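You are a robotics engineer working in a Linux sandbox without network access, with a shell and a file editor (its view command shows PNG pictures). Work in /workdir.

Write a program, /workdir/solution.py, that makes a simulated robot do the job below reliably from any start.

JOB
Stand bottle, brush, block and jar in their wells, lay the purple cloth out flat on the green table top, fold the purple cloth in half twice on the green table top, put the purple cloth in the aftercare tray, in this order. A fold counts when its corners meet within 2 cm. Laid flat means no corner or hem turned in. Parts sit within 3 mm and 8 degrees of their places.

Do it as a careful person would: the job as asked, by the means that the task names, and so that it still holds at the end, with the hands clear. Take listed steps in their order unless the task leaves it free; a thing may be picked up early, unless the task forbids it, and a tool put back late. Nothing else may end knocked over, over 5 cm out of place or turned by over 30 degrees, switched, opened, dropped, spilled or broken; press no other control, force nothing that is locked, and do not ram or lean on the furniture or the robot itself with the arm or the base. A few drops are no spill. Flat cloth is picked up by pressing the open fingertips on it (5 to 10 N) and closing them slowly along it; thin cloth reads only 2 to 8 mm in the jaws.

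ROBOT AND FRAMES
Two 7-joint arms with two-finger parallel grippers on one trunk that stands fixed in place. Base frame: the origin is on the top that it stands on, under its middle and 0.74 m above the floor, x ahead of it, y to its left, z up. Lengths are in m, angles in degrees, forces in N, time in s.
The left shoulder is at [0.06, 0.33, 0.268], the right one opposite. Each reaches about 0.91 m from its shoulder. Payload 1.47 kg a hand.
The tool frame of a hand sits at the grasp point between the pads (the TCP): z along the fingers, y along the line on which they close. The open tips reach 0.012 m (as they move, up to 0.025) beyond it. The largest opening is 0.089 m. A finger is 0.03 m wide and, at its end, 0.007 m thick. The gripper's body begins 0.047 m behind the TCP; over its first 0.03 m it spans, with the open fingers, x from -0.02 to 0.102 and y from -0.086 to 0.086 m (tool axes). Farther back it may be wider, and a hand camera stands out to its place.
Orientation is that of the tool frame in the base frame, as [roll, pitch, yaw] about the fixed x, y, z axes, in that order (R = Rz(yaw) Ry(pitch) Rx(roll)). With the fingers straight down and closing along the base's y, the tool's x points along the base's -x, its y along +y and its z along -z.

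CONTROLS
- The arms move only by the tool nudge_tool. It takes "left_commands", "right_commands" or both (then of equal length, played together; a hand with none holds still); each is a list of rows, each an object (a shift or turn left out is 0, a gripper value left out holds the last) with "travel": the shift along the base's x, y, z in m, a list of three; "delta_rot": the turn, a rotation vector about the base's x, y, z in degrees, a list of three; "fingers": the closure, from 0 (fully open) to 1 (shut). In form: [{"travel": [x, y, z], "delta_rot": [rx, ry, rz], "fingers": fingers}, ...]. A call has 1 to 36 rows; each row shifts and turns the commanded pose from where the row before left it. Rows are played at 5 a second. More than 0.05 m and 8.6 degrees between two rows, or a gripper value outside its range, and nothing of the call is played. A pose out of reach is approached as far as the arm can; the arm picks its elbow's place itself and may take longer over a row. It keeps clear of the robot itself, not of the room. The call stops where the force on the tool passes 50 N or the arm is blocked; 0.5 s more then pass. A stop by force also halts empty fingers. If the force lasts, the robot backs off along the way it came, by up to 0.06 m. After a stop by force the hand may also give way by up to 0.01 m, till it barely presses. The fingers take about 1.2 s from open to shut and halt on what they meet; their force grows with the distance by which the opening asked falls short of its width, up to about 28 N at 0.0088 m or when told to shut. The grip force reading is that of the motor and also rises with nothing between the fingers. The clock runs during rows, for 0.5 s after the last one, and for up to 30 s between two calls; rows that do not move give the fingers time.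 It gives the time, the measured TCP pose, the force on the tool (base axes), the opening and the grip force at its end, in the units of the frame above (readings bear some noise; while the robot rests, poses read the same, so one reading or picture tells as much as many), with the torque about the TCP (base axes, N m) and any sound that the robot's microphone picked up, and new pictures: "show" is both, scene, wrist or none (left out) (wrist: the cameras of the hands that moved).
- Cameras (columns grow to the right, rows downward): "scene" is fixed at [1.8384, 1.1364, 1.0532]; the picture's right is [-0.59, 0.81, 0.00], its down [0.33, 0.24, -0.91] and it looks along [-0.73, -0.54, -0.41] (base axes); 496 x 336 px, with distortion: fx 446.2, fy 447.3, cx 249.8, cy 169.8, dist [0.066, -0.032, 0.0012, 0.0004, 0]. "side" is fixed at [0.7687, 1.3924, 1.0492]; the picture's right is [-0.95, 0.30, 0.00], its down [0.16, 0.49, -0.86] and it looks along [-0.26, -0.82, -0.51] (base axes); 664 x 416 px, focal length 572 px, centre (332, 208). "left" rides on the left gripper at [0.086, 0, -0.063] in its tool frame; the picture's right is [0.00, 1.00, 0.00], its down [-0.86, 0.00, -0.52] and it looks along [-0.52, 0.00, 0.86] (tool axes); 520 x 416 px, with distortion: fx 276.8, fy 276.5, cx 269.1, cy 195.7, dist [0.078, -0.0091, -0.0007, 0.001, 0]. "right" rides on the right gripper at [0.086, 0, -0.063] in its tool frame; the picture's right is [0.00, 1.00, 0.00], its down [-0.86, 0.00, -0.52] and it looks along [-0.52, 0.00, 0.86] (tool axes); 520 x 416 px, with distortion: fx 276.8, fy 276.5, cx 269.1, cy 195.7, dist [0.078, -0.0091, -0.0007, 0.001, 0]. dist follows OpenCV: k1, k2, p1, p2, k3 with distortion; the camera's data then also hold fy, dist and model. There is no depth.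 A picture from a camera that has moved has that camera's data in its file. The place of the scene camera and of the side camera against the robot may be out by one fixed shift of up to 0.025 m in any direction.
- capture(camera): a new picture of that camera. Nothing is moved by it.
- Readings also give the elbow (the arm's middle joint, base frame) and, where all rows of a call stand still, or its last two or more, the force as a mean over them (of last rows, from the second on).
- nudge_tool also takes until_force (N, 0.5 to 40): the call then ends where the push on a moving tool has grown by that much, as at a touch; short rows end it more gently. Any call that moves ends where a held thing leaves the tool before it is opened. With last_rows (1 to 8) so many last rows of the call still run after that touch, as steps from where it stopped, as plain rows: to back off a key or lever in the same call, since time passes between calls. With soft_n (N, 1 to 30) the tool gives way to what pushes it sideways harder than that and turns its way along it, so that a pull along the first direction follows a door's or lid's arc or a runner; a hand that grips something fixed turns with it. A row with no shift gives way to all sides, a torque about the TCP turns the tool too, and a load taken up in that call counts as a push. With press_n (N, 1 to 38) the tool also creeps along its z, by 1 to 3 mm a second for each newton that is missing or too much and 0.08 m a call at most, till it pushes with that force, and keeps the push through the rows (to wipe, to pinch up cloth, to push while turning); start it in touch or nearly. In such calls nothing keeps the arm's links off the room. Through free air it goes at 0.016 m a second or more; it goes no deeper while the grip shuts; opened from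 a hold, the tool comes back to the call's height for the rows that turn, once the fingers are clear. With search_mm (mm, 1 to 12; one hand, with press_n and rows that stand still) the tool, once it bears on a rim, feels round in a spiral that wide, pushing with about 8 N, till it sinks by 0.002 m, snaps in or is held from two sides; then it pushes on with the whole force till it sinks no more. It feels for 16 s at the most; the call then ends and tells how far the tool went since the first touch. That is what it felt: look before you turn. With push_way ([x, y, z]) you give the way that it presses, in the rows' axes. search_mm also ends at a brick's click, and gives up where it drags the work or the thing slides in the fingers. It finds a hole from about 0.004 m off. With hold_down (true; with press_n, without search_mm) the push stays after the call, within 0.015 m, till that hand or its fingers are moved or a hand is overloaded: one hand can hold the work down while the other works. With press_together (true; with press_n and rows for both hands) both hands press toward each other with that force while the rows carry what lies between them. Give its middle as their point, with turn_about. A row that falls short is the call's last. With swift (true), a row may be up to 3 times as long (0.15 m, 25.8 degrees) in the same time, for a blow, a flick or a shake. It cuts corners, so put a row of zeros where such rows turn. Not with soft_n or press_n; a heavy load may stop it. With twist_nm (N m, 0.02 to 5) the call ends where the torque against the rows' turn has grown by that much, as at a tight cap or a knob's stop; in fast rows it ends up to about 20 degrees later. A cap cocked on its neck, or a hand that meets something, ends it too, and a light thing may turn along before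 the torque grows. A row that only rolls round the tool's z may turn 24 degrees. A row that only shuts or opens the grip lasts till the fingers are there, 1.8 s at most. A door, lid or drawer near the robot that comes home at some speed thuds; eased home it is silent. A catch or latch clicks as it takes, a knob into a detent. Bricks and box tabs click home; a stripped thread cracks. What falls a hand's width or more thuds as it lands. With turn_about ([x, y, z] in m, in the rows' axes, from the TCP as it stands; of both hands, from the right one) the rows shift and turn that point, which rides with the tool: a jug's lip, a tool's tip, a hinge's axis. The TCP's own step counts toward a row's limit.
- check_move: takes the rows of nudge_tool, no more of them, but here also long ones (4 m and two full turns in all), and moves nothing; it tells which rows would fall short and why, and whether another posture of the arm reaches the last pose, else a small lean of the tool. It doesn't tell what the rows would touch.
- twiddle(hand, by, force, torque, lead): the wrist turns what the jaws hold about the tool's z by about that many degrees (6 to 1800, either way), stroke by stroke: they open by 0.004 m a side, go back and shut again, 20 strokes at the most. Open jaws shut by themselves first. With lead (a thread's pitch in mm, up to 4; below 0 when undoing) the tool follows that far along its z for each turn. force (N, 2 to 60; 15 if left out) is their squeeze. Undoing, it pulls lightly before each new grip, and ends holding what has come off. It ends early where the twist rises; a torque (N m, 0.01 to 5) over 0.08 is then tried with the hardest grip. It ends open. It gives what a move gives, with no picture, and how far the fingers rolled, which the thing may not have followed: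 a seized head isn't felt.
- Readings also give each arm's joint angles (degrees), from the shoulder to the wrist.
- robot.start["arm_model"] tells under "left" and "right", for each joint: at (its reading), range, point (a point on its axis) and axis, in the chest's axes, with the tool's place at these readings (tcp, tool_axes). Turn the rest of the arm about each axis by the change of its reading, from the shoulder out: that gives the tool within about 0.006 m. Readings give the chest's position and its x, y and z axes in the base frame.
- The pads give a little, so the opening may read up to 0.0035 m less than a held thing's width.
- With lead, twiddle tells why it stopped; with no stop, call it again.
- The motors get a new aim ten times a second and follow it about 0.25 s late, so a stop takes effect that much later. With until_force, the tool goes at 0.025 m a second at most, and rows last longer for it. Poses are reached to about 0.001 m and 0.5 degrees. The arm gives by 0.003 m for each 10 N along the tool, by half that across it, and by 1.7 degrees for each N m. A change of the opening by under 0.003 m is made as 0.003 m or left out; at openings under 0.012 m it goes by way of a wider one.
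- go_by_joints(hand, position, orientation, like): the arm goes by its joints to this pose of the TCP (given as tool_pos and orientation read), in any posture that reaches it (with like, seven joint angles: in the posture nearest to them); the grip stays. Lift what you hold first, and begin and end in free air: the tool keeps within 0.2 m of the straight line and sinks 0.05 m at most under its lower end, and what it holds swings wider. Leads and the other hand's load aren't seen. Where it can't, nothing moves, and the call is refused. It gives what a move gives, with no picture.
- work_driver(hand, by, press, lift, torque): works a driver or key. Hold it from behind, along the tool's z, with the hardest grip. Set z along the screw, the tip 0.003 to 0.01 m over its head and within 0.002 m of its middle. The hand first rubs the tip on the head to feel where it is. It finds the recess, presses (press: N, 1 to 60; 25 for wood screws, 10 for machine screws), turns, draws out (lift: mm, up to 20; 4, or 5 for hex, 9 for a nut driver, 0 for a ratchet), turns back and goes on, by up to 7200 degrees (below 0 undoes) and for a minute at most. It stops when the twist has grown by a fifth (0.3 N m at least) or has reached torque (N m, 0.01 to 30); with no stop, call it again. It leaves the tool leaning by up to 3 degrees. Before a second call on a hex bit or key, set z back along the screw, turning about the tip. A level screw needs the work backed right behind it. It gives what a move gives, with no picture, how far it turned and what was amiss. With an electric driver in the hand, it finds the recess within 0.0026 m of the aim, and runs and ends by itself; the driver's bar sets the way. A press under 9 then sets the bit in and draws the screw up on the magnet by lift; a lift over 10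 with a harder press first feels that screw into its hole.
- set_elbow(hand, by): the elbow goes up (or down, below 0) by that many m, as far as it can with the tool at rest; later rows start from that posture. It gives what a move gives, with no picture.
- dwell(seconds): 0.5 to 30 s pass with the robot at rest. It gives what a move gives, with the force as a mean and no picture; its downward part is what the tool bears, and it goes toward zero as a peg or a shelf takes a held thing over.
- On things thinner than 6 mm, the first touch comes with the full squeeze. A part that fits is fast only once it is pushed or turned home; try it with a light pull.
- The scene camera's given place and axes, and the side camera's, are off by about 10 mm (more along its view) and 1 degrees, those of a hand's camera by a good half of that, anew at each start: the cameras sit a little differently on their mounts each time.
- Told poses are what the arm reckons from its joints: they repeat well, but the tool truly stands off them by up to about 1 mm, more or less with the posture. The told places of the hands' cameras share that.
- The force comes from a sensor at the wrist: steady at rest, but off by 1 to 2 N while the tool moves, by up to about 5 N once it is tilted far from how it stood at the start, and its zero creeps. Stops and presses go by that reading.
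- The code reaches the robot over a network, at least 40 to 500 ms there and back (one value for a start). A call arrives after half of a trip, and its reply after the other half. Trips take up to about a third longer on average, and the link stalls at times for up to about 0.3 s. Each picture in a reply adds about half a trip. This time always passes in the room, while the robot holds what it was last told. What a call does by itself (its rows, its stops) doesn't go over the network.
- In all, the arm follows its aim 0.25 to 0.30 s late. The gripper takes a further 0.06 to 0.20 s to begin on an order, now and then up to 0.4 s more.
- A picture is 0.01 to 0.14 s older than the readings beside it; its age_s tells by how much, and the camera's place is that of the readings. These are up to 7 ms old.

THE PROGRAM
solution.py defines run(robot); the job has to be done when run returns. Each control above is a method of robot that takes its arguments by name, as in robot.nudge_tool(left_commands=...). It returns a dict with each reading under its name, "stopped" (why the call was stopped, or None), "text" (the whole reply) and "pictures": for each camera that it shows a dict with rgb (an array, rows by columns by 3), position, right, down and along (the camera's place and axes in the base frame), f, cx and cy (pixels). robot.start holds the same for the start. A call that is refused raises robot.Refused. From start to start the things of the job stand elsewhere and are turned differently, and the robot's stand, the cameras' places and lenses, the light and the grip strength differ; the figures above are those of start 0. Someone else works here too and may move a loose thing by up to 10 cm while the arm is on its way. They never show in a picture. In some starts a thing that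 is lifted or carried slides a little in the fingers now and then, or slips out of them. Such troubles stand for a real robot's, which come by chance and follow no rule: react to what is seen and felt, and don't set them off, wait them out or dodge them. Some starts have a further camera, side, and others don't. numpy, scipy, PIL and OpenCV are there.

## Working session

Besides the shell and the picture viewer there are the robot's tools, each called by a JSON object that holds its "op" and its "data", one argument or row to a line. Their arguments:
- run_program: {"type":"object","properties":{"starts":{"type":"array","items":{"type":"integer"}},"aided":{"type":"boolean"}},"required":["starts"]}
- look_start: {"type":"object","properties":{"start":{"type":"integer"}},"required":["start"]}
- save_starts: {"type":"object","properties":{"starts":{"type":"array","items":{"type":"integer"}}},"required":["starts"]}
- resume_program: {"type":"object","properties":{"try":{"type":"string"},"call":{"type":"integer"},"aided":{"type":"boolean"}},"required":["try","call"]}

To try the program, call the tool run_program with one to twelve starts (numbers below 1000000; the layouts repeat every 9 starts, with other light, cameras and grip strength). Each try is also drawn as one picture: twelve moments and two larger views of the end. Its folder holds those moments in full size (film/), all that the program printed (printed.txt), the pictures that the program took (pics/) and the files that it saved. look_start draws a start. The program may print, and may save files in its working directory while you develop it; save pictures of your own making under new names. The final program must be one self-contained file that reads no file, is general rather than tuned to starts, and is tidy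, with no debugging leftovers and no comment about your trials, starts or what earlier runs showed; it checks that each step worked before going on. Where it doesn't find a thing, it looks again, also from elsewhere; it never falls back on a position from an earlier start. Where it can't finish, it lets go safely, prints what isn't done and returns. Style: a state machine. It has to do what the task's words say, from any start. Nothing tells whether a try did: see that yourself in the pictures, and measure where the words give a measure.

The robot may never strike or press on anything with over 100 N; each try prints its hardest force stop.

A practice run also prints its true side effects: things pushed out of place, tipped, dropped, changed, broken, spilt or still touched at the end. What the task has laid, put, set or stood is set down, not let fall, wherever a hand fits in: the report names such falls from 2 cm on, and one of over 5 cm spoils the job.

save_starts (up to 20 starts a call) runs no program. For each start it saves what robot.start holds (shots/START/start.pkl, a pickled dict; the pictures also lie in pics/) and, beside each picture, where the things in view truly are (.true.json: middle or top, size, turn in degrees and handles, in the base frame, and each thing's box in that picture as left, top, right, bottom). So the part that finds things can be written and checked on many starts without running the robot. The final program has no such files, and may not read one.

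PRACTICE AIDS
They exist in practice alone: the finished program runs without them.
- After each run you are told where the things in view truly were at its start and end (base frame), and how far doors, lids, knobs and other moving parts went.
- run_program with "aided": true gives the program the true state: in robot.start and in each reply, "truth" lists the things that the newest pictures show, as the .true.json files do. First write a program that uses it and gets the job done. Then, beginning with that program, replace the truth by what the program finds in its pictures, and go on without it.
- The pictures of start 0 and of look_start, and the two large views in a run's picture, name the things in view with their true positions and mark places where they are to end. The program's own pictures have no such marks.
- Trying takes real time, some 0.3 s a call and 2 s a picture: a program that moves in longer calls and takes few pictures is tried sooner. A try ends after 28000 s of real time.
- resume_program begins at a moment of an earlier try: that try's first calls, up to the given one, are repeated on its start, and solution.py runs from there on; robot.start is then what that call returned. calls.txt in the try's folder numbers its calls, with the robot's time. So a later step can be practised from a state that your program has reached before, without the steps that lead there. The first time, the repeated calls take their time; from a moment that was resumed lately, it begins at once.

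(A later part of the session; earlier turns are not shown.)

View /workdir/runs/131_start200/film.png

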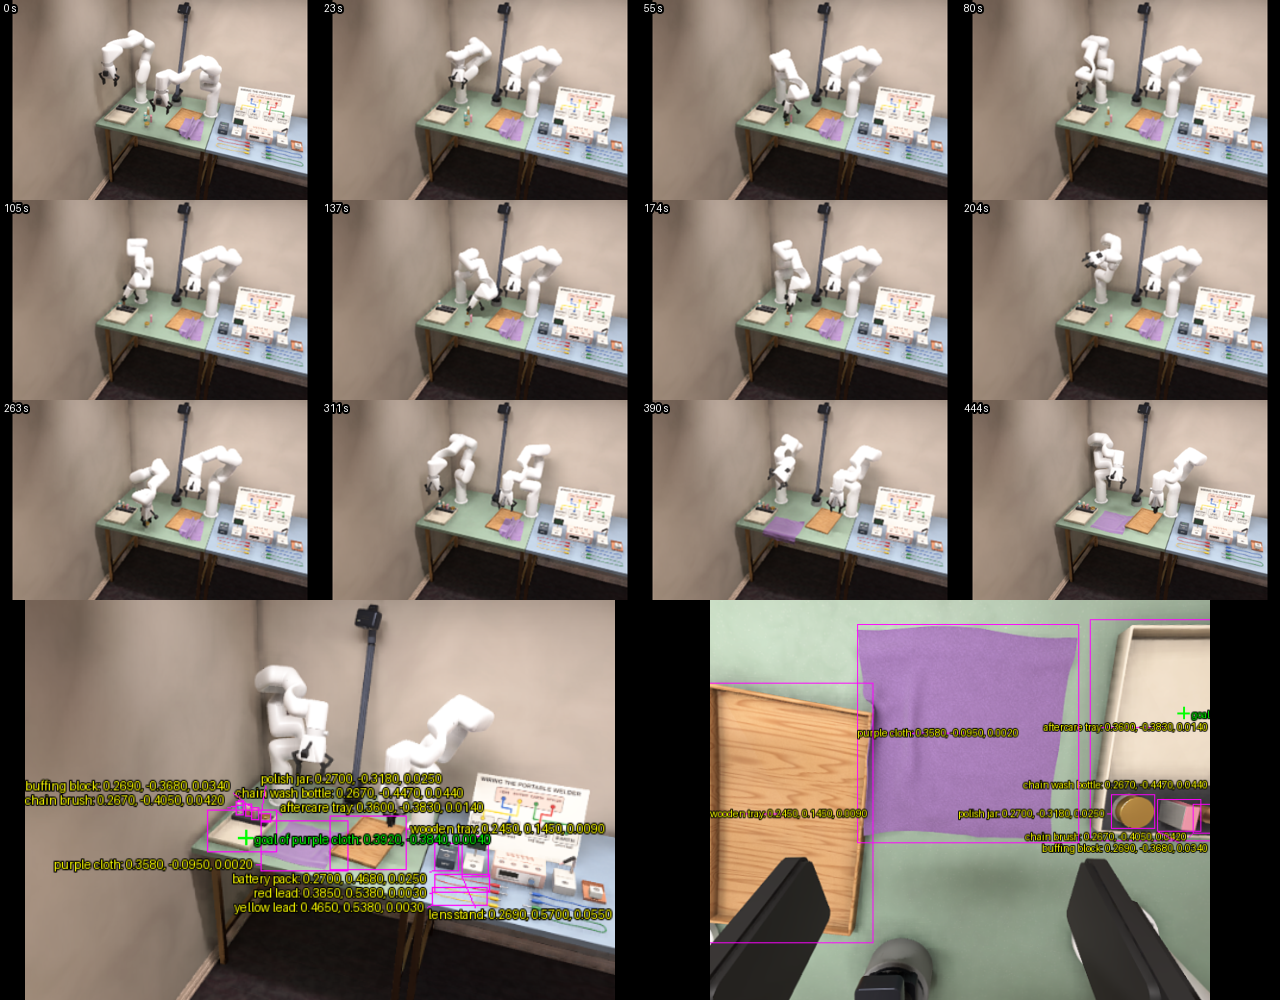

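```bash
cd /workdir && awk '/STATE MAKE_ROOM/{f=1} f' runs/131_start200/log.txt | cut -c1-250 | head -90; echo; awk '/STATE MAKE_ROOM/{f=1} f' runs/131_start209/log.txt | grep -E "^(STATE|>)" | cut -c1-250 | head -40
```

```text
STATE MAKE_ROOM 304.6 n 125
STATE DRAW_CLOTH 304.6 n 125
> draw [0.3269 0.1661 0.    ] 0.008 [ 0.3748 -0.2358  0.004 ]
  #126 308s go_by  l p[0.4808, 0.105, 0.4473] F[0.0, -0.7, 0.5] w0.0888 q[40, -32, 1, 140, 84, -8, -52]  
  #127 311s go_by  l p[0.3263, 0.1665, 0.1694] F[0.2, 0.0, 0.2] w0.0888 q[2, -31, 29, 152, 17, 56, 18]  
  #128 313s nudge  l p[0.3277, 0.1659, 0.0607] F[0.5, -0.1, 0.4] w0.0276 q[-1, -12, 35, 160, 14, 31, 21]  
  #129 315s nudge {'until_force': 4.8999999999999995} l p[0.3287, 0.1653, 0.0317] F[0.4, 0.7, 2.4] w0.0276 q[-4, -4, 37, 161, 7, 23, 26] STOP stopped in row 9 (left hand): the force on the tool changed by as much as was asked 
  #130 317s nudge {'press_n': 7, 'push_way': [0, 0, -1]} l p[0.3287, 0.1653, 0.0314] F[-0.3, 0.6, 8.4] w0.0281 q[-4, -4, 37, 161, 7, 23, 26]  
  #131 320s nudge {'press_n': 7, 'push_way': [0, 0, -1]} l p[0.3282, 0.1795, 0.031] F[0.0, -1.5, 6.2] w0.0019 q[-4, -6, 35, 162, 10, 22, 22]  
  #132 321s nudge  l p[0.3272, 0.1799, 0.0346] F[0.0, 0.0, 1.1] w0.0019 q[-4, -7, 35, 162, 10, 24, 22]  
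> pinched [0.0019]
  #133 328s nudge  l p[0.3752, -0.2363, 0.0297] F[0.3, 0.2, 0.2] w0.0017 q[39, 53, 31, 78, -30, 57, 76]  
  #134 330s nudge {'press_n': 3} l p[0.375, -0.2509, 0.029] F[0.0, 0.2, 0.2] w0.0324 q[42, 56, 31, 73, -29, 59, 76]  
  #135 332s nudge  l p[0.3745, -0.2507, 0.0897] F[0.0, 0.0, 0.1] w0.0324 q[41, 51, 32, 72, -27, 65, 75]  
STATE FIND_CLOTH 332.4 n 135
  #136 337s nudge  l p[0.4, 0.2599, 0.2202] F[0.1, 0.3, 0.2] w0.0324 q[-6, -24, 16, 141, 8, 63, 5]  
  #137 340s nudge  r p[0.4139, -0.1334, 0.3195] F[0.1, 0.3, -0.3] w0.0883 q[-27, -28, 46, 121, 19, 76, 12]  
  #138 capture right FIND_CLOTH
> edge 0.0 0 0.54
> cloth [[0.3446, -0.2859], [0.4954, -0.1919], [0.4305, 0.0197], [0.1741, -0.0813]] [0.1777 0.2213 0.2755 0.2663] 0.779
> hems [(np.float64(0.012), [0.174, -0.081], [0.43, 0.02]), (np.float64(0.037), [0.345, -0.286], [0.174, -0.081]), (np.float64(0.076), [0.43, 0.02], [0.495, -0.192])]
> TRUE cloth [[464, -174, 2], [433, 21, 3], [172, -80, 1], [320, -225, 1]] dist [197, 307, 153, 280, 271, 207] {'lies_open': 0.8}
STATE LAY_FLAT 340.2 n 138
> hems [(np.float64(0.012), [0.174, -0.081], [0.43, 0.02]), (np.float64(0.037), [0.345, -0.286], [0.174, -0.081]), (np.float64(0.076), [0.43, 0.02], [0.495, -0.192])]
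> pair 0.030502316990078715
  #139 344s go_by  r p[0.4282, -0.0042, 0.1756] F[0.1, 0.6, -0.3] w0.0883 q[1, 10, 43, 117, -8, 56, 26]  
  #140 345s nudge  r p[0.429, -0.0056, 0.1755] F[0.1, 0.4, -0.2] w0.0365 q[0, 10, 42, 117, -8, 56, 26]  
  #141 347s go_by  l p[0.2246, 0.0266, 0.2525] F[0.0, 0.0, 0.1] w0.0324 q[52, -34, 9, 145, 4, 59, 60]  
  #142 349s go_by  l p[0.1918, -0.0985, 0.1753] F[0.3, -0.4, 0.0] w0.0324 q[60, -1, 13, 127, 0, 54, 94]  
  #143 351s nudge  l p[0.1929, -0.0964, 0.1754] F[0.1, -0.4, -0.2] w0.0365 q[60, -1, 13, 127, 0, 54, 94]  
  #144 353s nudge  l p[0.1927, -0.0965, 0.0376] F[-0.2, -0.4, -0.3] w0.0365 q[60, 15, 12, 134, -6, 31, 99] r p[0.4281, -0.0057, 0.0369] F[0.2, 0.2, -0.2] w0.0365 q[8, 26, 34, 123, -23, 37, 36]  
  #145 355s nudge {'until_force': 4.8999999999999995} l p[0.1935, -0.0967, 0.0261] F[0.0, 0.2, 1.1] w0.0365 q[60, 17, 12, 134, -7, 30, 99] STOP stopped in row 5 (left hand): the force on the tool changed by as much as was asked 
  #146 357s nudge {'until_force': 4.8999999999999995} r p[0.4286, -0.0056, 0.0254] F[0.4, 0.4, 0.7] w0.0365 q[9, 27, 32, 123, -24, 36, 37] STOP stopped in row 5 (right hand): the force on the tool changed by as much as was asked 
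  #147 358s nudge {'press_n': 7, 'push_way': [0, 0, -1]} l p[0.1938, -0.0978, 0.026] F[-0.4, 0.8, 7.9] w0.0367 q[60, 17, 12, 134, -7, 30, 99] r p[0.4293, -0.0049, 0.0251] F[-0.7, -1.0, 7.8] w0.0367 q[9, 28, 32, 123, -25, 36, 38]  
  #148 361s nudge {'press_n': 7, 'push_way': [0, 0, -1]} l p[0.2003, -0.1143, 0.0263] F[-0.5, 1.1, 6.6] w0.0029 q[61, 20, 11, 129, -8, 31, 100] r p[0.4352, -0.0198, 0.0254] F[-0.8, 1.5, 7.0] w0.0029 q[7, 26, 32, 124, -24, 34, 35]  
  #149 362s nudge  l p[0.1999, -0.1132, 0.0279] F[-0.2, 0.2, -0.4] w0.0029 q[61, 20, 12, 130, -7, 32, 100] r p[0.4344, -0.0227, 0.0273] F[-0.1, 0.3, -0.4] w0.0029 q[7, 26, 32, 125, -24, 35, 35]  
> pinched [0.0029, 0.0029]
  #150 370s nudge  l p[0.2296, -0.0006, 0.2697] F[0.3, -0.5, -0.1] w0.0029 q[47, -2, 0, 114, 24, 94, -50] r p[0.2212, -0.249, 0.2695] F[0.4, 0.3, -0.3] w0.0029 q[-16, -33, 24, 138, 15, 109, 93]  
  #151 371s nudge  l p[0.2298, -0.0006, 0.2698] F[0.3, -0.3, -0.1] w0.0029 q[47, -2, 0, 114, 24, 94, -50] r p[0.2214, -0.2491, 0.2696] F[0.2, 0.3, -0.7] w0.0029 q[-16, -33, 24, 138, 15, 109, 93]  
  #152 374s nudge {'swift': True} l p[0.5656, -0.012, 0.038] F[0.2, -0.3, -0.1] w0.0029 q[42, 41, -10, 91, 8, 49, -63] r p[0.5563, -0.2602, 0.0373] F[0.2, -0.1, -0.2] w0.0029 q[-15, 25, 23, 121, -16, 37, 111]  
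  #153 376s nudge  l p[0.5889, -0.0125, 0.0383] F[-0.5, -0.6, 0.0] w0.0504 q[40, 44, -10, 85, 8, 52, -64] r p[0.58, -0.2612, 0.0376] F[0.1, 0.1, -0.2] w0.0499 q[-14, 28, 22, 115, -16, 39, 111]  
  #154 378s nudge  l p[0.599, -0.0132, 0.0986] F[0.1, -0.6, -0.3] w0.0504 q[39, 41, -10, 80, 7, 60, -64] r p[0.5902, -0.2612, 0.0979] F[0.0, 0.2, -0.3] w0.0499 q[-17, 24, 26, 112, -13, 48, 109]  
STATE FIND_CLOTH 378.1 n 154
  #155 382s nudge  l p[0.4001, 0.2599, 0.2212] F[0.1, -0.4, 0.0] w0.0504 q[37, -26, -22, 141, -10, 63, 21]  
  #156 386s nudge  r p[0.4439, -0.1309, 0.3191] F[-0.1, -0.1, -0.4] w0.0888 q[-13, -16, 37, 116, 8, 73, 21]  
  #157 capture right FIND_CLOTH
> edge 1.0 25 0.5429280714887842
> cloth [[0.3278, -0.2629], [0.5464, -0.2682], [0.5496, -0.0021], [0.3316, 0.008]] [0.2187 0.2661 0.2182 0.2709] 0.776
> TRUE cloth [[326, -265, 1], [551, -277, -52], [557, 0, -59], [342, 3, 22]] dist [231, 357, 269, 277, 357, 230] {'lies_open': 0.82}
STATE PULL_BACK 386.1 n 157
> pair 0.022837841224683346
  #158 390s go_by  r p[0.6168, -0.1264, 0.4625] F[0.3, 0.1, -0.1] w0.0888 q[-51, -28, 59, 121, -64, 2, 42]  
  #159 393s go_by  r p[0.3628, -0.2246, 0.1791] F[0.1, 0.0, -0.4] w0.0888 q[-88, -40, 81, 126, -137, -68, 62]  
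  #160 395s nudge  r p[0.3639, -0.2237, 0.1796] F[-0.2, 0.0, -0.3] w0.0036 q[-88, -40, 82, 125, -137, -69, 63]  
  #161 398s go_by  l p[0.3657, -0.0322, 0.1794] F[-0.3, -0.2, 0.5] w0.0504 q[51, 4, -2, 121, 0, 55, 139]  
  #162 400s nudge  l p[0.3671, -0.0317, 0.1796] F[-0.3, -0.3, 0.2] w0.0019 q[51, 4, -2, 121, 1, 56, 138]  
  #163 403s nudge  l p[0.3662, -0.0314, 0.0298] F[0.4, -0.4, -0.3] w0.0019 q[56, 20, -6, 128, 4, 32, 136] r p[0.364, -0.2235, 0.03] F[0.0, 0.2, -0.1] w0.0036 q[-105, -43, 107, 135, -120, -49, 50]  
  #164 405s nudge  l p[0.3385, -0.0011, 0.0303] F[0.3, -0.3, 0.2] w0.0019 q[56, 14, -6, 137, 4, 29, 136] r p[0.3354, -0.2527, 0.0302] F[0.0, 0.3, -0.3] w0.0036 q[-103, -38, 103, 143, -121, -45, 44]  
  #165 407s nudge {'until_force': 3.5} l p[0.3391, -0.0014, 0.0265] F[-0.4, -0.1, 1.3] w0.0019 q[56, 15, -6, 137, 4, 29, 136] STOP stopped in row 4 (left hand): the force on the tool changed by as much as was asked 
  #166 408s nudge {'until_force': 3.5} r p[0.3357, -0.2532, 0.0264] F[-0.2, 0.3, 1.0] w0.0036 q[-104, -39, 104, 143, -120, -45, 43] STOP stopped in row 4 (right hand): the force on the tool changed by as much as was asked 
  #167 410s nudge {'press_n': 5, 'push_way': [0, 0, -1]} l p[0.3396, -0.0021, 0.026] F[-0.9, 0.7, 5.9] w0.0019 q[56, 15, -6, 136, 4, 28, 136] r p[0.3359, -0.2531, 0.0261] F[-1.2, -0.2, 5.6] w0.0036 q[-104, -39, 104, 143, -120, -45, 43]  
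  #168 414s nudge {'press_n': 5, 'push_way': [0, 0, -1]} l p[0.2522, 0.0013, 0.026] F[1.3, -0.1, 6.3] w0.0019 q[63, 8, -3, 148, 1, 24, 147] r p[0.2426, -0.2527, 0.0264] F[0.7, 0.4, 4.1] w0.0036 q[-79, -31, 84, 162, -122, -37, 44]  
  #169 416s nudge  l p[0.2506, 0.0024, 0.0737] F[0.3, -0.9, 0.2] w0.0019 q[63, -1, -3, 147, 0, 34, 148] r p[0.2419, -0.253, 0.0753] F[0.1, 0.1, 0.1] w0.0036 q[-67, -39, 70, 159, -129, -50, 51]  
STATE FIND_CLOTH 415.8 n 169
  #170 420s nudge  l p[0.4007, 0.2596, 0.2199] F[-0.2, -0.5, 0.4] w0.0019 q[55, -30, -38, 140, -20, 66, 30]  
  #171 423s nudge  r p[0.3788, -0.1787, 0.3007] F[0.0, 0.1, -0.3] w0.0888 q[-88, -26, 77, 112, -134, -83, 68]  
  #172 capture right FIND_CLOTH
  #173 427s go_by  r p[0.5022, 0.0108, 0.4859] F[-0.4, 0.0, 0.3] w0.0888 q[-27, -33, 47, 126, -66, -10, 56]  
  #174 429s go_by  r p[0.2934, -0.0785, 0.3152] F[-0.3, -0.2, -0.2] w0.0888 q[33, -40, 19, 140, -3, 65, 50]  
  #175 431s nudge  r p[0.2933, -0.0786, 0.3171] F[-0.1, 0.2, 0.1] w0.0888 q[33, -40, 19, 140, -3, 65, 50]  
  #176 capture right FIND_CLOTH
> edge 0.0 0 0.54
> cloth [[0.2123, -0.2267], [0.4851, -0.2392], [0.4899, 0.0356], [0.2206, 0.0469]] [0.2731 0.2748 0.2695 0.2738] 0.945
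> TRUE cloth [[211, -229, 1], [488, -241, 2], [494, 39, 1], [225, 43, 19]] dist [277, 390, 273, 280, 387, 270] {'lies_open': 0.97}
STATE FOLD_ONCE 430.7 n 176
> pair 0.008
> FOLD_ONCE: the arms cannot take this together
STATE LET_GO 430.7 n 176
STATE FIND_CLOTH 430.7 n 176
  #177 433s nudge  r p[0.3064, -0.0969, 0.3012] F[-0.3, -0.1, 0.1] w0.0888 q[32, -41, 16, 144, -4, 62, 47]  
  #178 capture right FIND_CLOTH
> edge 0.0 0 0.54
> cloth [[0.2132, -0.2283], [0.4848, -0.2391], [0.49, 0.0346], [0.2186, 0.0471]] [0.2718 0.2737 0.2717 0.2754] 0.945
> TRUE cloth [[211, -229, 1], [488, -241, 2], [494, 39, 1], [225, 43, 19]] dist [277, 390, 273, 280, 387, 270] {'lies_open': 0.97}
STATE FOLD_ONCE 432.8 n 178
> pair 0.008
> FOLD_ONCE: the arms cannot take this together
STATE LET_GO 432.8 n 178
STATE FIND_CLOTH 432.8 n 178
  #179 435s nudge  r p[0.3063, -0.0967, 0.3014] F[0.0, 0.2, 0.1] w0.0888 q[32, -41, 16, 143, -4, 62, 47]  

STATE MAKE_ROOM 216.7 n 92
STATE DRAW_CLOTH 216.7 n 92
> draw [0.326  0.1701 0.    ] 0.008 [ 0.3748 -0.2349  0.004 ]
> pinched [0.0023]
STATE FIND_CLOTH 241.1 n 100
> edge 0.0 0 0.54
> cloth [[0.2472, -0.2089], [0.5222, -0.2696], [0.4993, -0.008], [0.2297, -0.0369]] [0.2816 0.2626 0.2711 0.1729] 0.874
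> hems [(np.float64(0.015), [0.23, -0.037], [0.499, -0.008]), (np.float64(0.027), [0.499, -0.008], [0.522, -0.27]), (np.float64(0.056), [0.522, -0.27], [0.246, -0.207])]
> TRUE cloth [[523, -271, 2], [500, -7, 3], [226, -36, 1], [341, -196, 1]] dist [265, 379, 197, 276, 247, 197] {'lies_open': 0.9}
STATE LAY_FLAT 248.8 n 103
> hems [(np.float64(0.015), [0.23, -0.037], [0.499, -0.008]), (np.float64(0.027), [0.499, -0.008], [0.522, -0.27]), (np.float64(0.056), [0.522, -0.27], [0.246, -0.207])]
> pair 0.031232968683876695
> pinched [0.0023, 0.0029]
STATE FIND_CLOTH 285.6 n 117
> edge 1.0 27 0.5446566247210857
> cloth [[0.3313, -0.2618], [0.5484, -0.2653], [0.5595, -0.0066], [0.3329, 0.0066]] [0.2172 0.259  0.2269 0.2684] 0.784
> TRUE cloth [[328, -263, 2], [550, -273, -52], [559, 2, -55], [332, 8, 4]] dist [229, 356, 271, 275, 360, 235] {'lies_open': 0.83}
STATE PULL_BACK 293.7 n 120
> pair 0.022837839513388643
STATE FIND_CLOTH 324.2 n 132
> edge 1.0 64 0.5440217501018415
> cloth [[0.2381, -0.2581], [0.511, -0.2751], [0.5231, -0.0011], [0.2506, 0.0107]] [0.2734 0.2742 0.2728 0.2691] 0.975
> TRUE cloth [[237, -261, 2], [511, -279, 2], [525, 0, 1], [249, 11, 3]] dist [275, 389, 272, 279, 391, 276] {'lies_open': 1.0}
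STATE FOLD_ONCE 333.4 n 137
> pair 0.028465673618661938
> band (np.float64(-0.13716578372121196), np.float64(0.13371053294425936))
> centring left [ 0.2716 -0.1251  0.    ] -0.0017276253884763032
> band (np.float64(-0.14038836948263028), np.float64(0.14036345718728882))
> centring right [ 0.4898 -0.1367  0.    ] -1.2456147670730777e-05
> pinched [0.0023, 0.0023]
STATE FIND_CLOTH 385.0 n 156
> edge 1.0 47 0.544997247700217
> cloth [[0.2612, -0.1469], [0.5373, -0.1441], [0.5372, -0.0036], [0.26, -0.0107]] [0.2761 0.1405 0.2772 0.1363] 0.505
> TRUE cloth [[260, -149, 5], [536, -144, 3], [539, -145, 1], [261, -147, 1]] dist [276, 279, 5, 4, 275, 278] {'lies_open': 0.53}
STATE SHIFT_CLOTH 396.5 n 163
STATE FIND_CLOTH 410.9 n 169
> edge 1.0 51 0.5447472505557783
> cloth [[0.2822, -0.139], [0.5602, -0.1438], [0.5625, -0.0035], [0.2839, -0.0051]] [0.278  0.1404 0.2786 0.1339] 0.5
> TRUE cloth [[283, -141, 5], [559, -143, 3], [561, -144, -4], [284, -139, 1]] dist [276, 278, 5, 7, 275, 277] {'lies_open': 0.52}
STATE FOLD_TWICE 414.2 n 171
```

```bash
cd /workdir && cat src/c_rig.py
```

```text
# ---------------------------------------------------------------- driving the robot

class Rig:
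    """The robot with its commanded poses, and moves that are checked before they are made."""

    SAFE_MARGIN = 0.02
    HIGH = 0.17

    def __init__(self, robot):
        self.robot = robot
        self.reading = robot.start
        chest = Pose(np.array(robot.start["chest position"], float),
                     np.array(robot.start["chest axes"], float).T)
        self.arms = {h: Arm(robot.start["arm_model"][h], chest) for h in HANDS}
        self.aim = {h: self.pose(h) for h in HANDS}
        self.pressed = dict.fromkeys(HANDS, False)
        self.asked = dict.fromkeys(HANDS, MAX_OPENING)
        self.blocked = set()
        self.chance = np.random.default_rng(0)
        self.cameras = {h: Camera(robot.start["pictures"][h], self.pose(h)) for h in HANDS}

    def pose(self, hand):
        axes = Rotation.from_euler("xyz", self.reading[hand + "_orientation"], degrees=True)
        return Pose(np.array(self.reading[hand + "_tool_pos"], float), axes.as_matrix())

    def joints(self, hand):
        return np.array([self.reading[hand + "_joint angles"]], float)

    def opening(self, hand):
        return float(self.reading[hand + "_grip_width"])

    def holds(self, hand):
        return self.opening(hand) > self.asked[hand] + 0.001

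    def force(self, hand):
        return np.array(self.reading[hand + "_force"], float)

    def other_balls(self, hand):
        other = HANDS[1 - HANDS.index(hand)]
        return self.arms[other].balls(self.joints(other))[0]

    def look(self, hand):
        picture = self.robot.capture(camera=hand)["pictures"][hand]
        return View(picture, self.cameras[hand], self.pose(hand), self.opening(hand))

    def play(self, rows, **options):
        """Play rows, given for each hand; return why the robot stopped early, if it did."""
        length = max(map(len, rows.values()))
        for first in range(0, length, 36):
            chunk = {h: (r + [{}] * length)[first:min(first + 36, length)] for h, r in rows.items()}
            self.reading = self.robot.nudge_tool(
                **{h + "_commands": r for h, r in chunk.items()}, **options)
            for hand, played in chunk.items():
                aim = self.aim[hand]
                for row in played:
                    aim = Pose(aim.p + row.get("travel", 0), turn(row.get("delta_rot", 0 * UP), 1) @ aim.R)
                    if "fingers" in row:
                        self.asked[hand] = (1 - row["fingers"]) * MAX_OPENING
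                now = self.pose(hand)
                astray = np.linalg.norm(aim.p - now.p) > 0.008 or np.linalg.norm(aim.turn_to(now)) > 3
                pressing = bool(self.reading["stopped"]) or "press_n" in options
                self.aim[hand] = now if pressing or astray or self.pressed[hand] else aim
                self.pressed[hand] = pressing
            if self.reading["stopped"]:
                self.blocked |= set(rows) if "blocked" in self.reading["stopped"] else set()
                return self.reading["stopped"]
        return None

    def rows(self, paths, speed):
        """Rows that take the hands through their waypoints in step, easing in and out."""
        paths = {h: [self.aim[h]] + list(path) for h, path in paths.items()}
        legs = len(next(iter(paths.values()))) - 1
        rows = {h: [] for h in paths}
        for leg in range(legs):
            shifts = {h: path[leg + 1].p - path[leg].p for h, path in paths.items()}
            turns = {h: path[leg].turn_to(path[leg + 1]) for h, path in paths.items()}
            size = max(max(np.linalg.norm(shifts[h]) / (speed / 5), np.linalg.norm(turns[h]) / 8)
                       for h in paths)
            shares = [1.0] * max(1, int(np.ceil(size)))
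            if size > 1 and leg == 0:
                shares = [0.4] + shares
            if size > 1 and leg == legs - 1:
                shares = shares + [0.4]
            for share in np.array(shares) / sum(shares):
                for h in paths:
                    rows[h].append({"travel": (shifts[h] * share).tolist(),
                                    "delta_rot": (turns[h] * share).tolist()})
        return rows

    def move(self, paths, speed=0.2, openings=None, rest=0, **options):
        """Move along waypoints; a stop that was not asked for is Trouble.

        The fingers narrow at the start of the way, and widen toward its end.
        """
        rows = self.rows(paths, speed)
        for hand, opening in (openings or {}).items():
            row = rows[hand][0] if opening < self.opening(hand) else rows[hand][-6:][0]
            row["fingers"] = closure(opening)
        stop = self.play({h: r + [{}] * rest for h, r in rows.items()}, **options)
        if stop and "until_force" not in options:
            raise Trouble(stop)
        if not stop and any(np.linalg.norm(self.pose(h).p - path[-1].p) > 0.012 for h, path in paths.items()):
            raise Trouble("the arm fell short")
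        return stop

    def withdraw(self, shifts, speed=0.08):
        """Take hands that have let go away; they may be stopped once, for having lost touch."""
        paths = {hand: [self.aim[hand].shifted(shift)] for hand, shift in shifts.items()}
        if self.play(self.rows(paths, speed)):
            self.move(paths, speed)

    def grip(self, openings, steps=1, rest=2, **options):
        """Bring the fingers to these openings, in even steps."""
        rows = {h: [{"fingers": closure(w)} for w in np.linspace(self.opening(h), goal, steps + 1)[1:]]
                + [{}] * rest for h, goal in openings.items()}
        return self.play(rows, **options)

    def margin_along(self, hand, q, poses):
        """For each starting posture, the arm's least margin along the poses."""
        arm = self.arms[hand]
        path, held = arm.follow(q, sample_path(poses))
        return np.where(held, arm.margin(path, self.other_balls(hand)).min(1), -1.0)

    def best_posture(self, hand, poses):
        """The posture at the first pose from which the others are best followed, and its margin."""
        arm, now = self.arms[hand], self.joints(hand)
        continued, held = arm.follow(now, sample_path([self.aim[hand], poses[0]]))
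        q = np.vstack([continued[held, -1], arm.postures(poses[0])])
        if not len(q):
            return None, -1.0
        margins = self.margin_along(hand, q, poses)
        merit = np.minimum(margins, 1.5 * self.SAFE_MARGIN) - 2e-5 * np.linalg.norm(q - now, axis=1)
        merit[:held.sum()] += 0.01 * (margins[:held.sum()] > 0.015)
        return q[merit.argmax()], float(margins[merit.argmax()])

    def best_pair(self, paths):
        """Postures at the paths' starts that let both arms follow them in step, and their margin."""
        counts = np.max([[len(sample_path([a, b])) for a, b in zip(p, p[1:])] for p in paths.values()], 0)
        choices = {}
        for hand, poses in paths.items():
            arm, now = self.arms[hand], self.joints(hand)
            continued, held = arm.follow(now, sample_path([self.aim[hand], poses[0]]))
            q = np.vstack([continued[held, -1], arm.postures(poses[0])])
            if not len(q):
                return None, -1.0
            steps = [a.toward(b, (k + 1) / n) for a, b, n in zip(poses, poses[1:], counts) for k in range(n)]
            path, held = arm.follow(q, steps)
            margins = np.where(held, arm.margin(path).min(1), -1.0)
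            effort = 2e-5 * np.linalg.norm(q - now, axis=1)
            order = np.argsort(effort - np.minimum(margins, 1.5 * self.SAFE_MARGIN))[:12]
            choices[hand] = [(q[i], margins[i], effort[i], arm.balls(path[i])) for i in order]
        rated = []
        for left, right in itertools.product(choices["left"], choices["right"]):
            apart = np.linalg.norm(left[3][:, :, None] - right[3][:, None], axis=-1)
            margin = min(left[1], right[1], (apart - Arm.RADII[:, None] - Arm.RADII).min())
            merit = min(margin, 1.5 * self.SAFE_MARGIN) - left[2] - right[2]
            rated.append((merit, {"left": left[0], "right": right[0]}, margin))
        return max(rated, key=rating)[1:]

    def travel(self, hand, goal, then=(), opening=None, obstacles=(), posture=None, strict=False):
        """Take an empty hand through free air to a pose from which `then` can be followed.

        `posture` is the one to change to if the present one won't do; with `strict`, no other will.
        """
        start = self.aim[hand]
        width = max(self.opening(hand), opening or 0)
        high = [start.raised(max(0, self.HIGH - start.p[2])), goal.raised(max(0, self.HIGH - goal.p[2]))]
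        openings = None if opening is None else {hand: opening}
        if posture is None:
            posture, margin = self.best_posture(hand, [high[1], goal, *then])
        else:
            margin = self.margin_along(hand, posture[None], [high[1], goal, *then])[0]
        if margin < 0:
            raise Trouble(f"the {hand} arm has no clear posture there")
        here = self.arms[hand].margin(self.joints(hand), self.other_balls(hand))[0]
        needed = min(self.SAFE_MARGIN, margin - 0.003, here - 0.003)
        room = min(0.015, hand_clearance([start, goal], width, obstacles) - 0.002)
        halfway = high[0].toward(high[1], 0.5)
        other_way = Pose(halfway.p, turn(UP, 180) @ halfway.R)
        routes = ([goal], high + [goal], [high[0], other_way, high[1], goal])
        for route in () if hand in self.blocked else routes:
            reached = self.arms[hand].follow(self.joints(hand), sample_path([start, *route]))[0][0, -1]
            if strict and np.abs(reached - posture).max() > 8:
                continue
            if (hand_clearance(sample_path([start, *route]), width, obstacles) > room
                    and self.margin_along(hand, self.joints(hand), [start, *route, *then])[0] > needed):
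                return self.move({hand: route}, openings=openings, rest=1)
        self.blocked.discard(hand)
        self.rise(hand)
        self.swing(hand, high[1], posture)
        return self.move({hand: [goal]}, openings=openings, rest=1)

    def rise(self, hand):
        """Lift the hand above everything on the table, as far as the arm keeps clear; it may lean a little."""
        start, now = self.aim[hand], self.joints(hand)
        needed = min(0.003, self.margin_along(hand, now, [start, start])[0] - 0.002)
        for height, lean in itertools.product(np.arange(self.HIGH - start.p[2], 0.009, -0.02), (0, 6, -6, 12, -12)):
            leaning = Pose(start.p, turn(start.R[:, 1], lean) @ start.R)
            path = [leaning.raised(0.004), leaning.raised(height)]
            if self.margin_along(hand, now, [start, *path])[0] > needed and self.in_reach({hand: path}, 0.12):
                return self.move({hand: path}, 0.12)
        return None

    def in_reach(self, paths, speed):
        """Whether the controller itself expects to follow these waypoints."""
        rows = self.rows(paths, speed)
        return "fall short" not in self.robot.check_move(**{h + "_commands": r for h, r in rows.items()})["text"]

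    def let_go(self):
        """Lower what the hands hold till it rests, open them, and lift them clear."""
        holding = [hand for hand in HANDS if self.holds(hand)]
        if holding:
            depth = max(0.0, min(self.aim[hand].p[2] for hand in holding) - TIP)
            self.play(self.rows({hand: [self.aim[hand].raised(-depth)] for hand in holding}, 0.025), until_force=3)
            self.grip({hand: self.opening(hand) + 0.016 for hand in holding}, steps=3)
        low = [hand for hand in HANDS if self.aim[hand].p[2] < TIP + 0.01]
        if low:
            self.withdraw(dict.fromkeys(low, 0.015 * UP))
        for hand in HANDS:
            self.rise(hand)
            if hand in self.blocked:
                self.back_off(hand)

    def back_off(self, hand):
        """Take a raised hand that is close to its own arm's column forward, away from it."""
        start = self.aim[hand]
        lack = 0.23 - np.linalg.norm((start.p - self.arms[hand].shoulder)[:2])
        if lack > 0.01 and start.p[2] > self.HIGH - 0.035:
            self.play(self.rows({hand: [start.shifted((lack, 0, 0))]}, 0.08))

    def choose_pair(self, choices, opening, obstacles):
        """The first pair of paths that suits the arms well, else the best that will do, and their postures."""
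        best = (0.008, None, None)
        for paths in choices:
            if all(hand_clearance(sample_path(path), opening, obstacles) > 0.001 for path in paths.values()):
                postures, margin = self.best_pair(paths)
                best = max(best, (margin, paths, postures), key=rating)
                if margin > self.SAFE_MARGIN:
                    break
        print('pair', best[0])
        return best[1:]

    def bring_both(self, opening, obstacles, plans):
        """Take both hands to the start of a pair of paths from the first plan that offers one, and return it."""
        for choices in plans:
            paths, postures = self.choose_pair(choices, opening, obstacles)
            if paths:
                for hand in ("right", "left"):
                    self.travel(hand, paths[hand][0], (), opening, obstacles, postures[hand], strict=True)
                return paths
        raise OutOfReach("the arms cannot take this together")

    def press(self, hands, force):
        """Set the fingertips down, one hand after the other, till they push with about that force."""
        unloaded = {hand: self.force(hand) for hand in hands}
        for hand in hands:
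            if not self.move({hand: [self.aim[hand].raised(-0.04)]}, 0.025, until_force=0.7 * force):
                raise Trouble("there is nothing under the fingers")
        for _ in range(8):
            self.play({hand: [{}] * 3 for hand in hands}, press_n=force, push_way=[0, 0, -1])
            if all((self.force(hand) - unloaded[hand])[2] > 0.65 * force for hand in hands):
                break

    def slide(self, goals, force=5):
        """Press the fingertips on the cloth, slide it along the table with them, and lift off."""
        self.press(list(goals), force)
        level = {hand: [Pose(at_height(goal.p, self.aim[hand].p[2]), goal.R)] for hand, goal in goals.items()}
        self.move(level, 0.04, rest=1, press_n=force, push_way=[0, 0, -1])
        self.withdraw(dict.fromkeys(goals, 0.05 * UP))

    def pinch(self, hands, drift=None, force=7):
        """Press the open fingertips on the cloth and shut them along it, while the hands drift."""
        self.press(hands, force)
        self.stroke(hands, 0.0, drift, 8, press_n=force, push_way=[0, 0, -1])
        self.move({hand: [self.aim[hand].raised(0.006)] for hand in hands}, 0.05)
        print('pinched', [self.opening(hand) for hand in hands])
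        if min(map(self.opening, hands)) < 0.0013:
            raise Trouble("the fingers have not caught the cloth")

    def scoop(self, come, shut):
        """Rise with one finger under cloth that overhangs the table, and shut the other one down on it."""
        self.move({hand: path[1:2] for hand, path in come.items()}, openings=dict.fromkeys(come, MAX_OPENING), rest=3)
        self.move({hand: path[2:4] for hand, path in come.items()}, 0.05, rest=1)
        self.move({hand: path[4:] for hand, path in come.items()}, 0.03, rest=1)
        rows = self.rows(shut, 0.1)
        for played in rows.values():
            for row, opening in zip(played, np.linspace(MAX_OPENING, 0, len(played) + 1)[1:]):
                row["fingers"] = closure(opening)
        self.play({hand: played + [{}] * 2 for hand, played in rows.items()})
        print('scooped', [self.opening(hand) for hand in come])
        if not all(map(self.holds, come)):
            self.stroke(come, MAX_OPENING, np.array([1.0, 0, 0]), 6)
            raise Trouble("the fingers have not caught the cloth's end")

    def carry(self, paths, speed=0.1, **options):
        """Move with cloth in the hands.  If one of them loses it, go on, so that the other sets it down."""
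        for _ in HANDS:
            try:
                return self.move(paths, speed, rest=2, **options)
            except Trouble:
                if min(map(self.opening, paths)) > 0.001:
                    raise
                misses = np.sum([[np.linalg.norm(pose.p - self.aim[hand].p) for pose in path]
                                 for hand, path in paths.items()], 0)
                paths = {hand: path[misses.argmin():] for hand, path in paths.items()}
        return self.move(paths, speed, rest=2, **options)

    def stroke(self, hands, opening, drift, steps, **options):
        """Open or shut by steps; with a drift, a unit vector, one finger of each hand stands still."""
        rows = {}
        for hand in hands:
            start = self.opening(hand)
            shift = 1e-5 * UP if drift is None else drift * abs(opening - start) / 2 / steps
            rows[hand] = [{"fingers": closure(w), "travel": shift.tolist()}
                          for w in np.linspace(start, opening, steps + 1)[1:]] + [{}]
        self.play(rows, **options)

    def look_at(self, hand, point, height, yaws=(180, 150, 210, 120, 240, 90, 270), tilts=(20, 5),
                obstacles=()):
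        """Look down on a point, from the first of the yaws that the arm can take with ease."""
        poses = [self.cameras[hand].over(point, height, yaw, tilt) for yaw in yaws for tilt in tilts]
        poses = [pose for pose in poses if hand_clearance([pose], MAX_OPENING, obstacles) > 0.02]
        now = self.joints(hand)
        for pose in poses:
            if self.margin_along(hand, now, [self.aim[hand].raised(0.01), pose])[0] > self.SAFE_MARGIN:
                break
        else:
            pose = max(poses, key=lambda p: min(self.best_posture(hand, [p, p])[1], self.SAFE_MARGIN))
        self.travel(hand, pose, opening=MAX_OPENING, obstacles=obstacles)
        if self.opening(hand) < MAX_OPENING - 0.002:
            self.grip({hand: MAX_OPENING})
        return self.look(hand)

    def swing(self, hand, goal, posture):
        """Change posture by the joints, along a route that keeps clear of everything."""
        arm = self.arms[hand]
        for attempt in range(5):
            now = self.joints(hand)[0]
            route = arm.route(now, posture, self.other_balls(hand), self.chance, attempt == 0)
            try:
                for q in [hop for a, b in zip([now, *route], route) for hop in arm.hops(a, b)][:-1]:
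                    p, R = arm.forward(q[None])[:2]
                    self.by_joints(hand, Pose(p[0], R[0]), q)
                if route:
                    return self.by_joints(hand, goal, posture)
            except self.robot.Refused:
                continue
        raise Trouble(f"the {hand} arm cannot change its posture")

    def by_joints(self, hand, goal, posture):
        angles = Rotation.from_matrix(goal.R).as_euler("xyz", degrees=True)
        self.reading = self.robot.go_by_joints(
            hand=hand, position=goal.p.tolist(), orientation=angles.tolist(), like=posture.tolist())
        self.aim[hand] = self.pose(hand)
        if self.reading["stopped"]:
            raise Trouble(self.reading["stopped"])


def closure(opening):
    return float(np.clip(1 - opening / MAX_OPENING, 0, 1))
```

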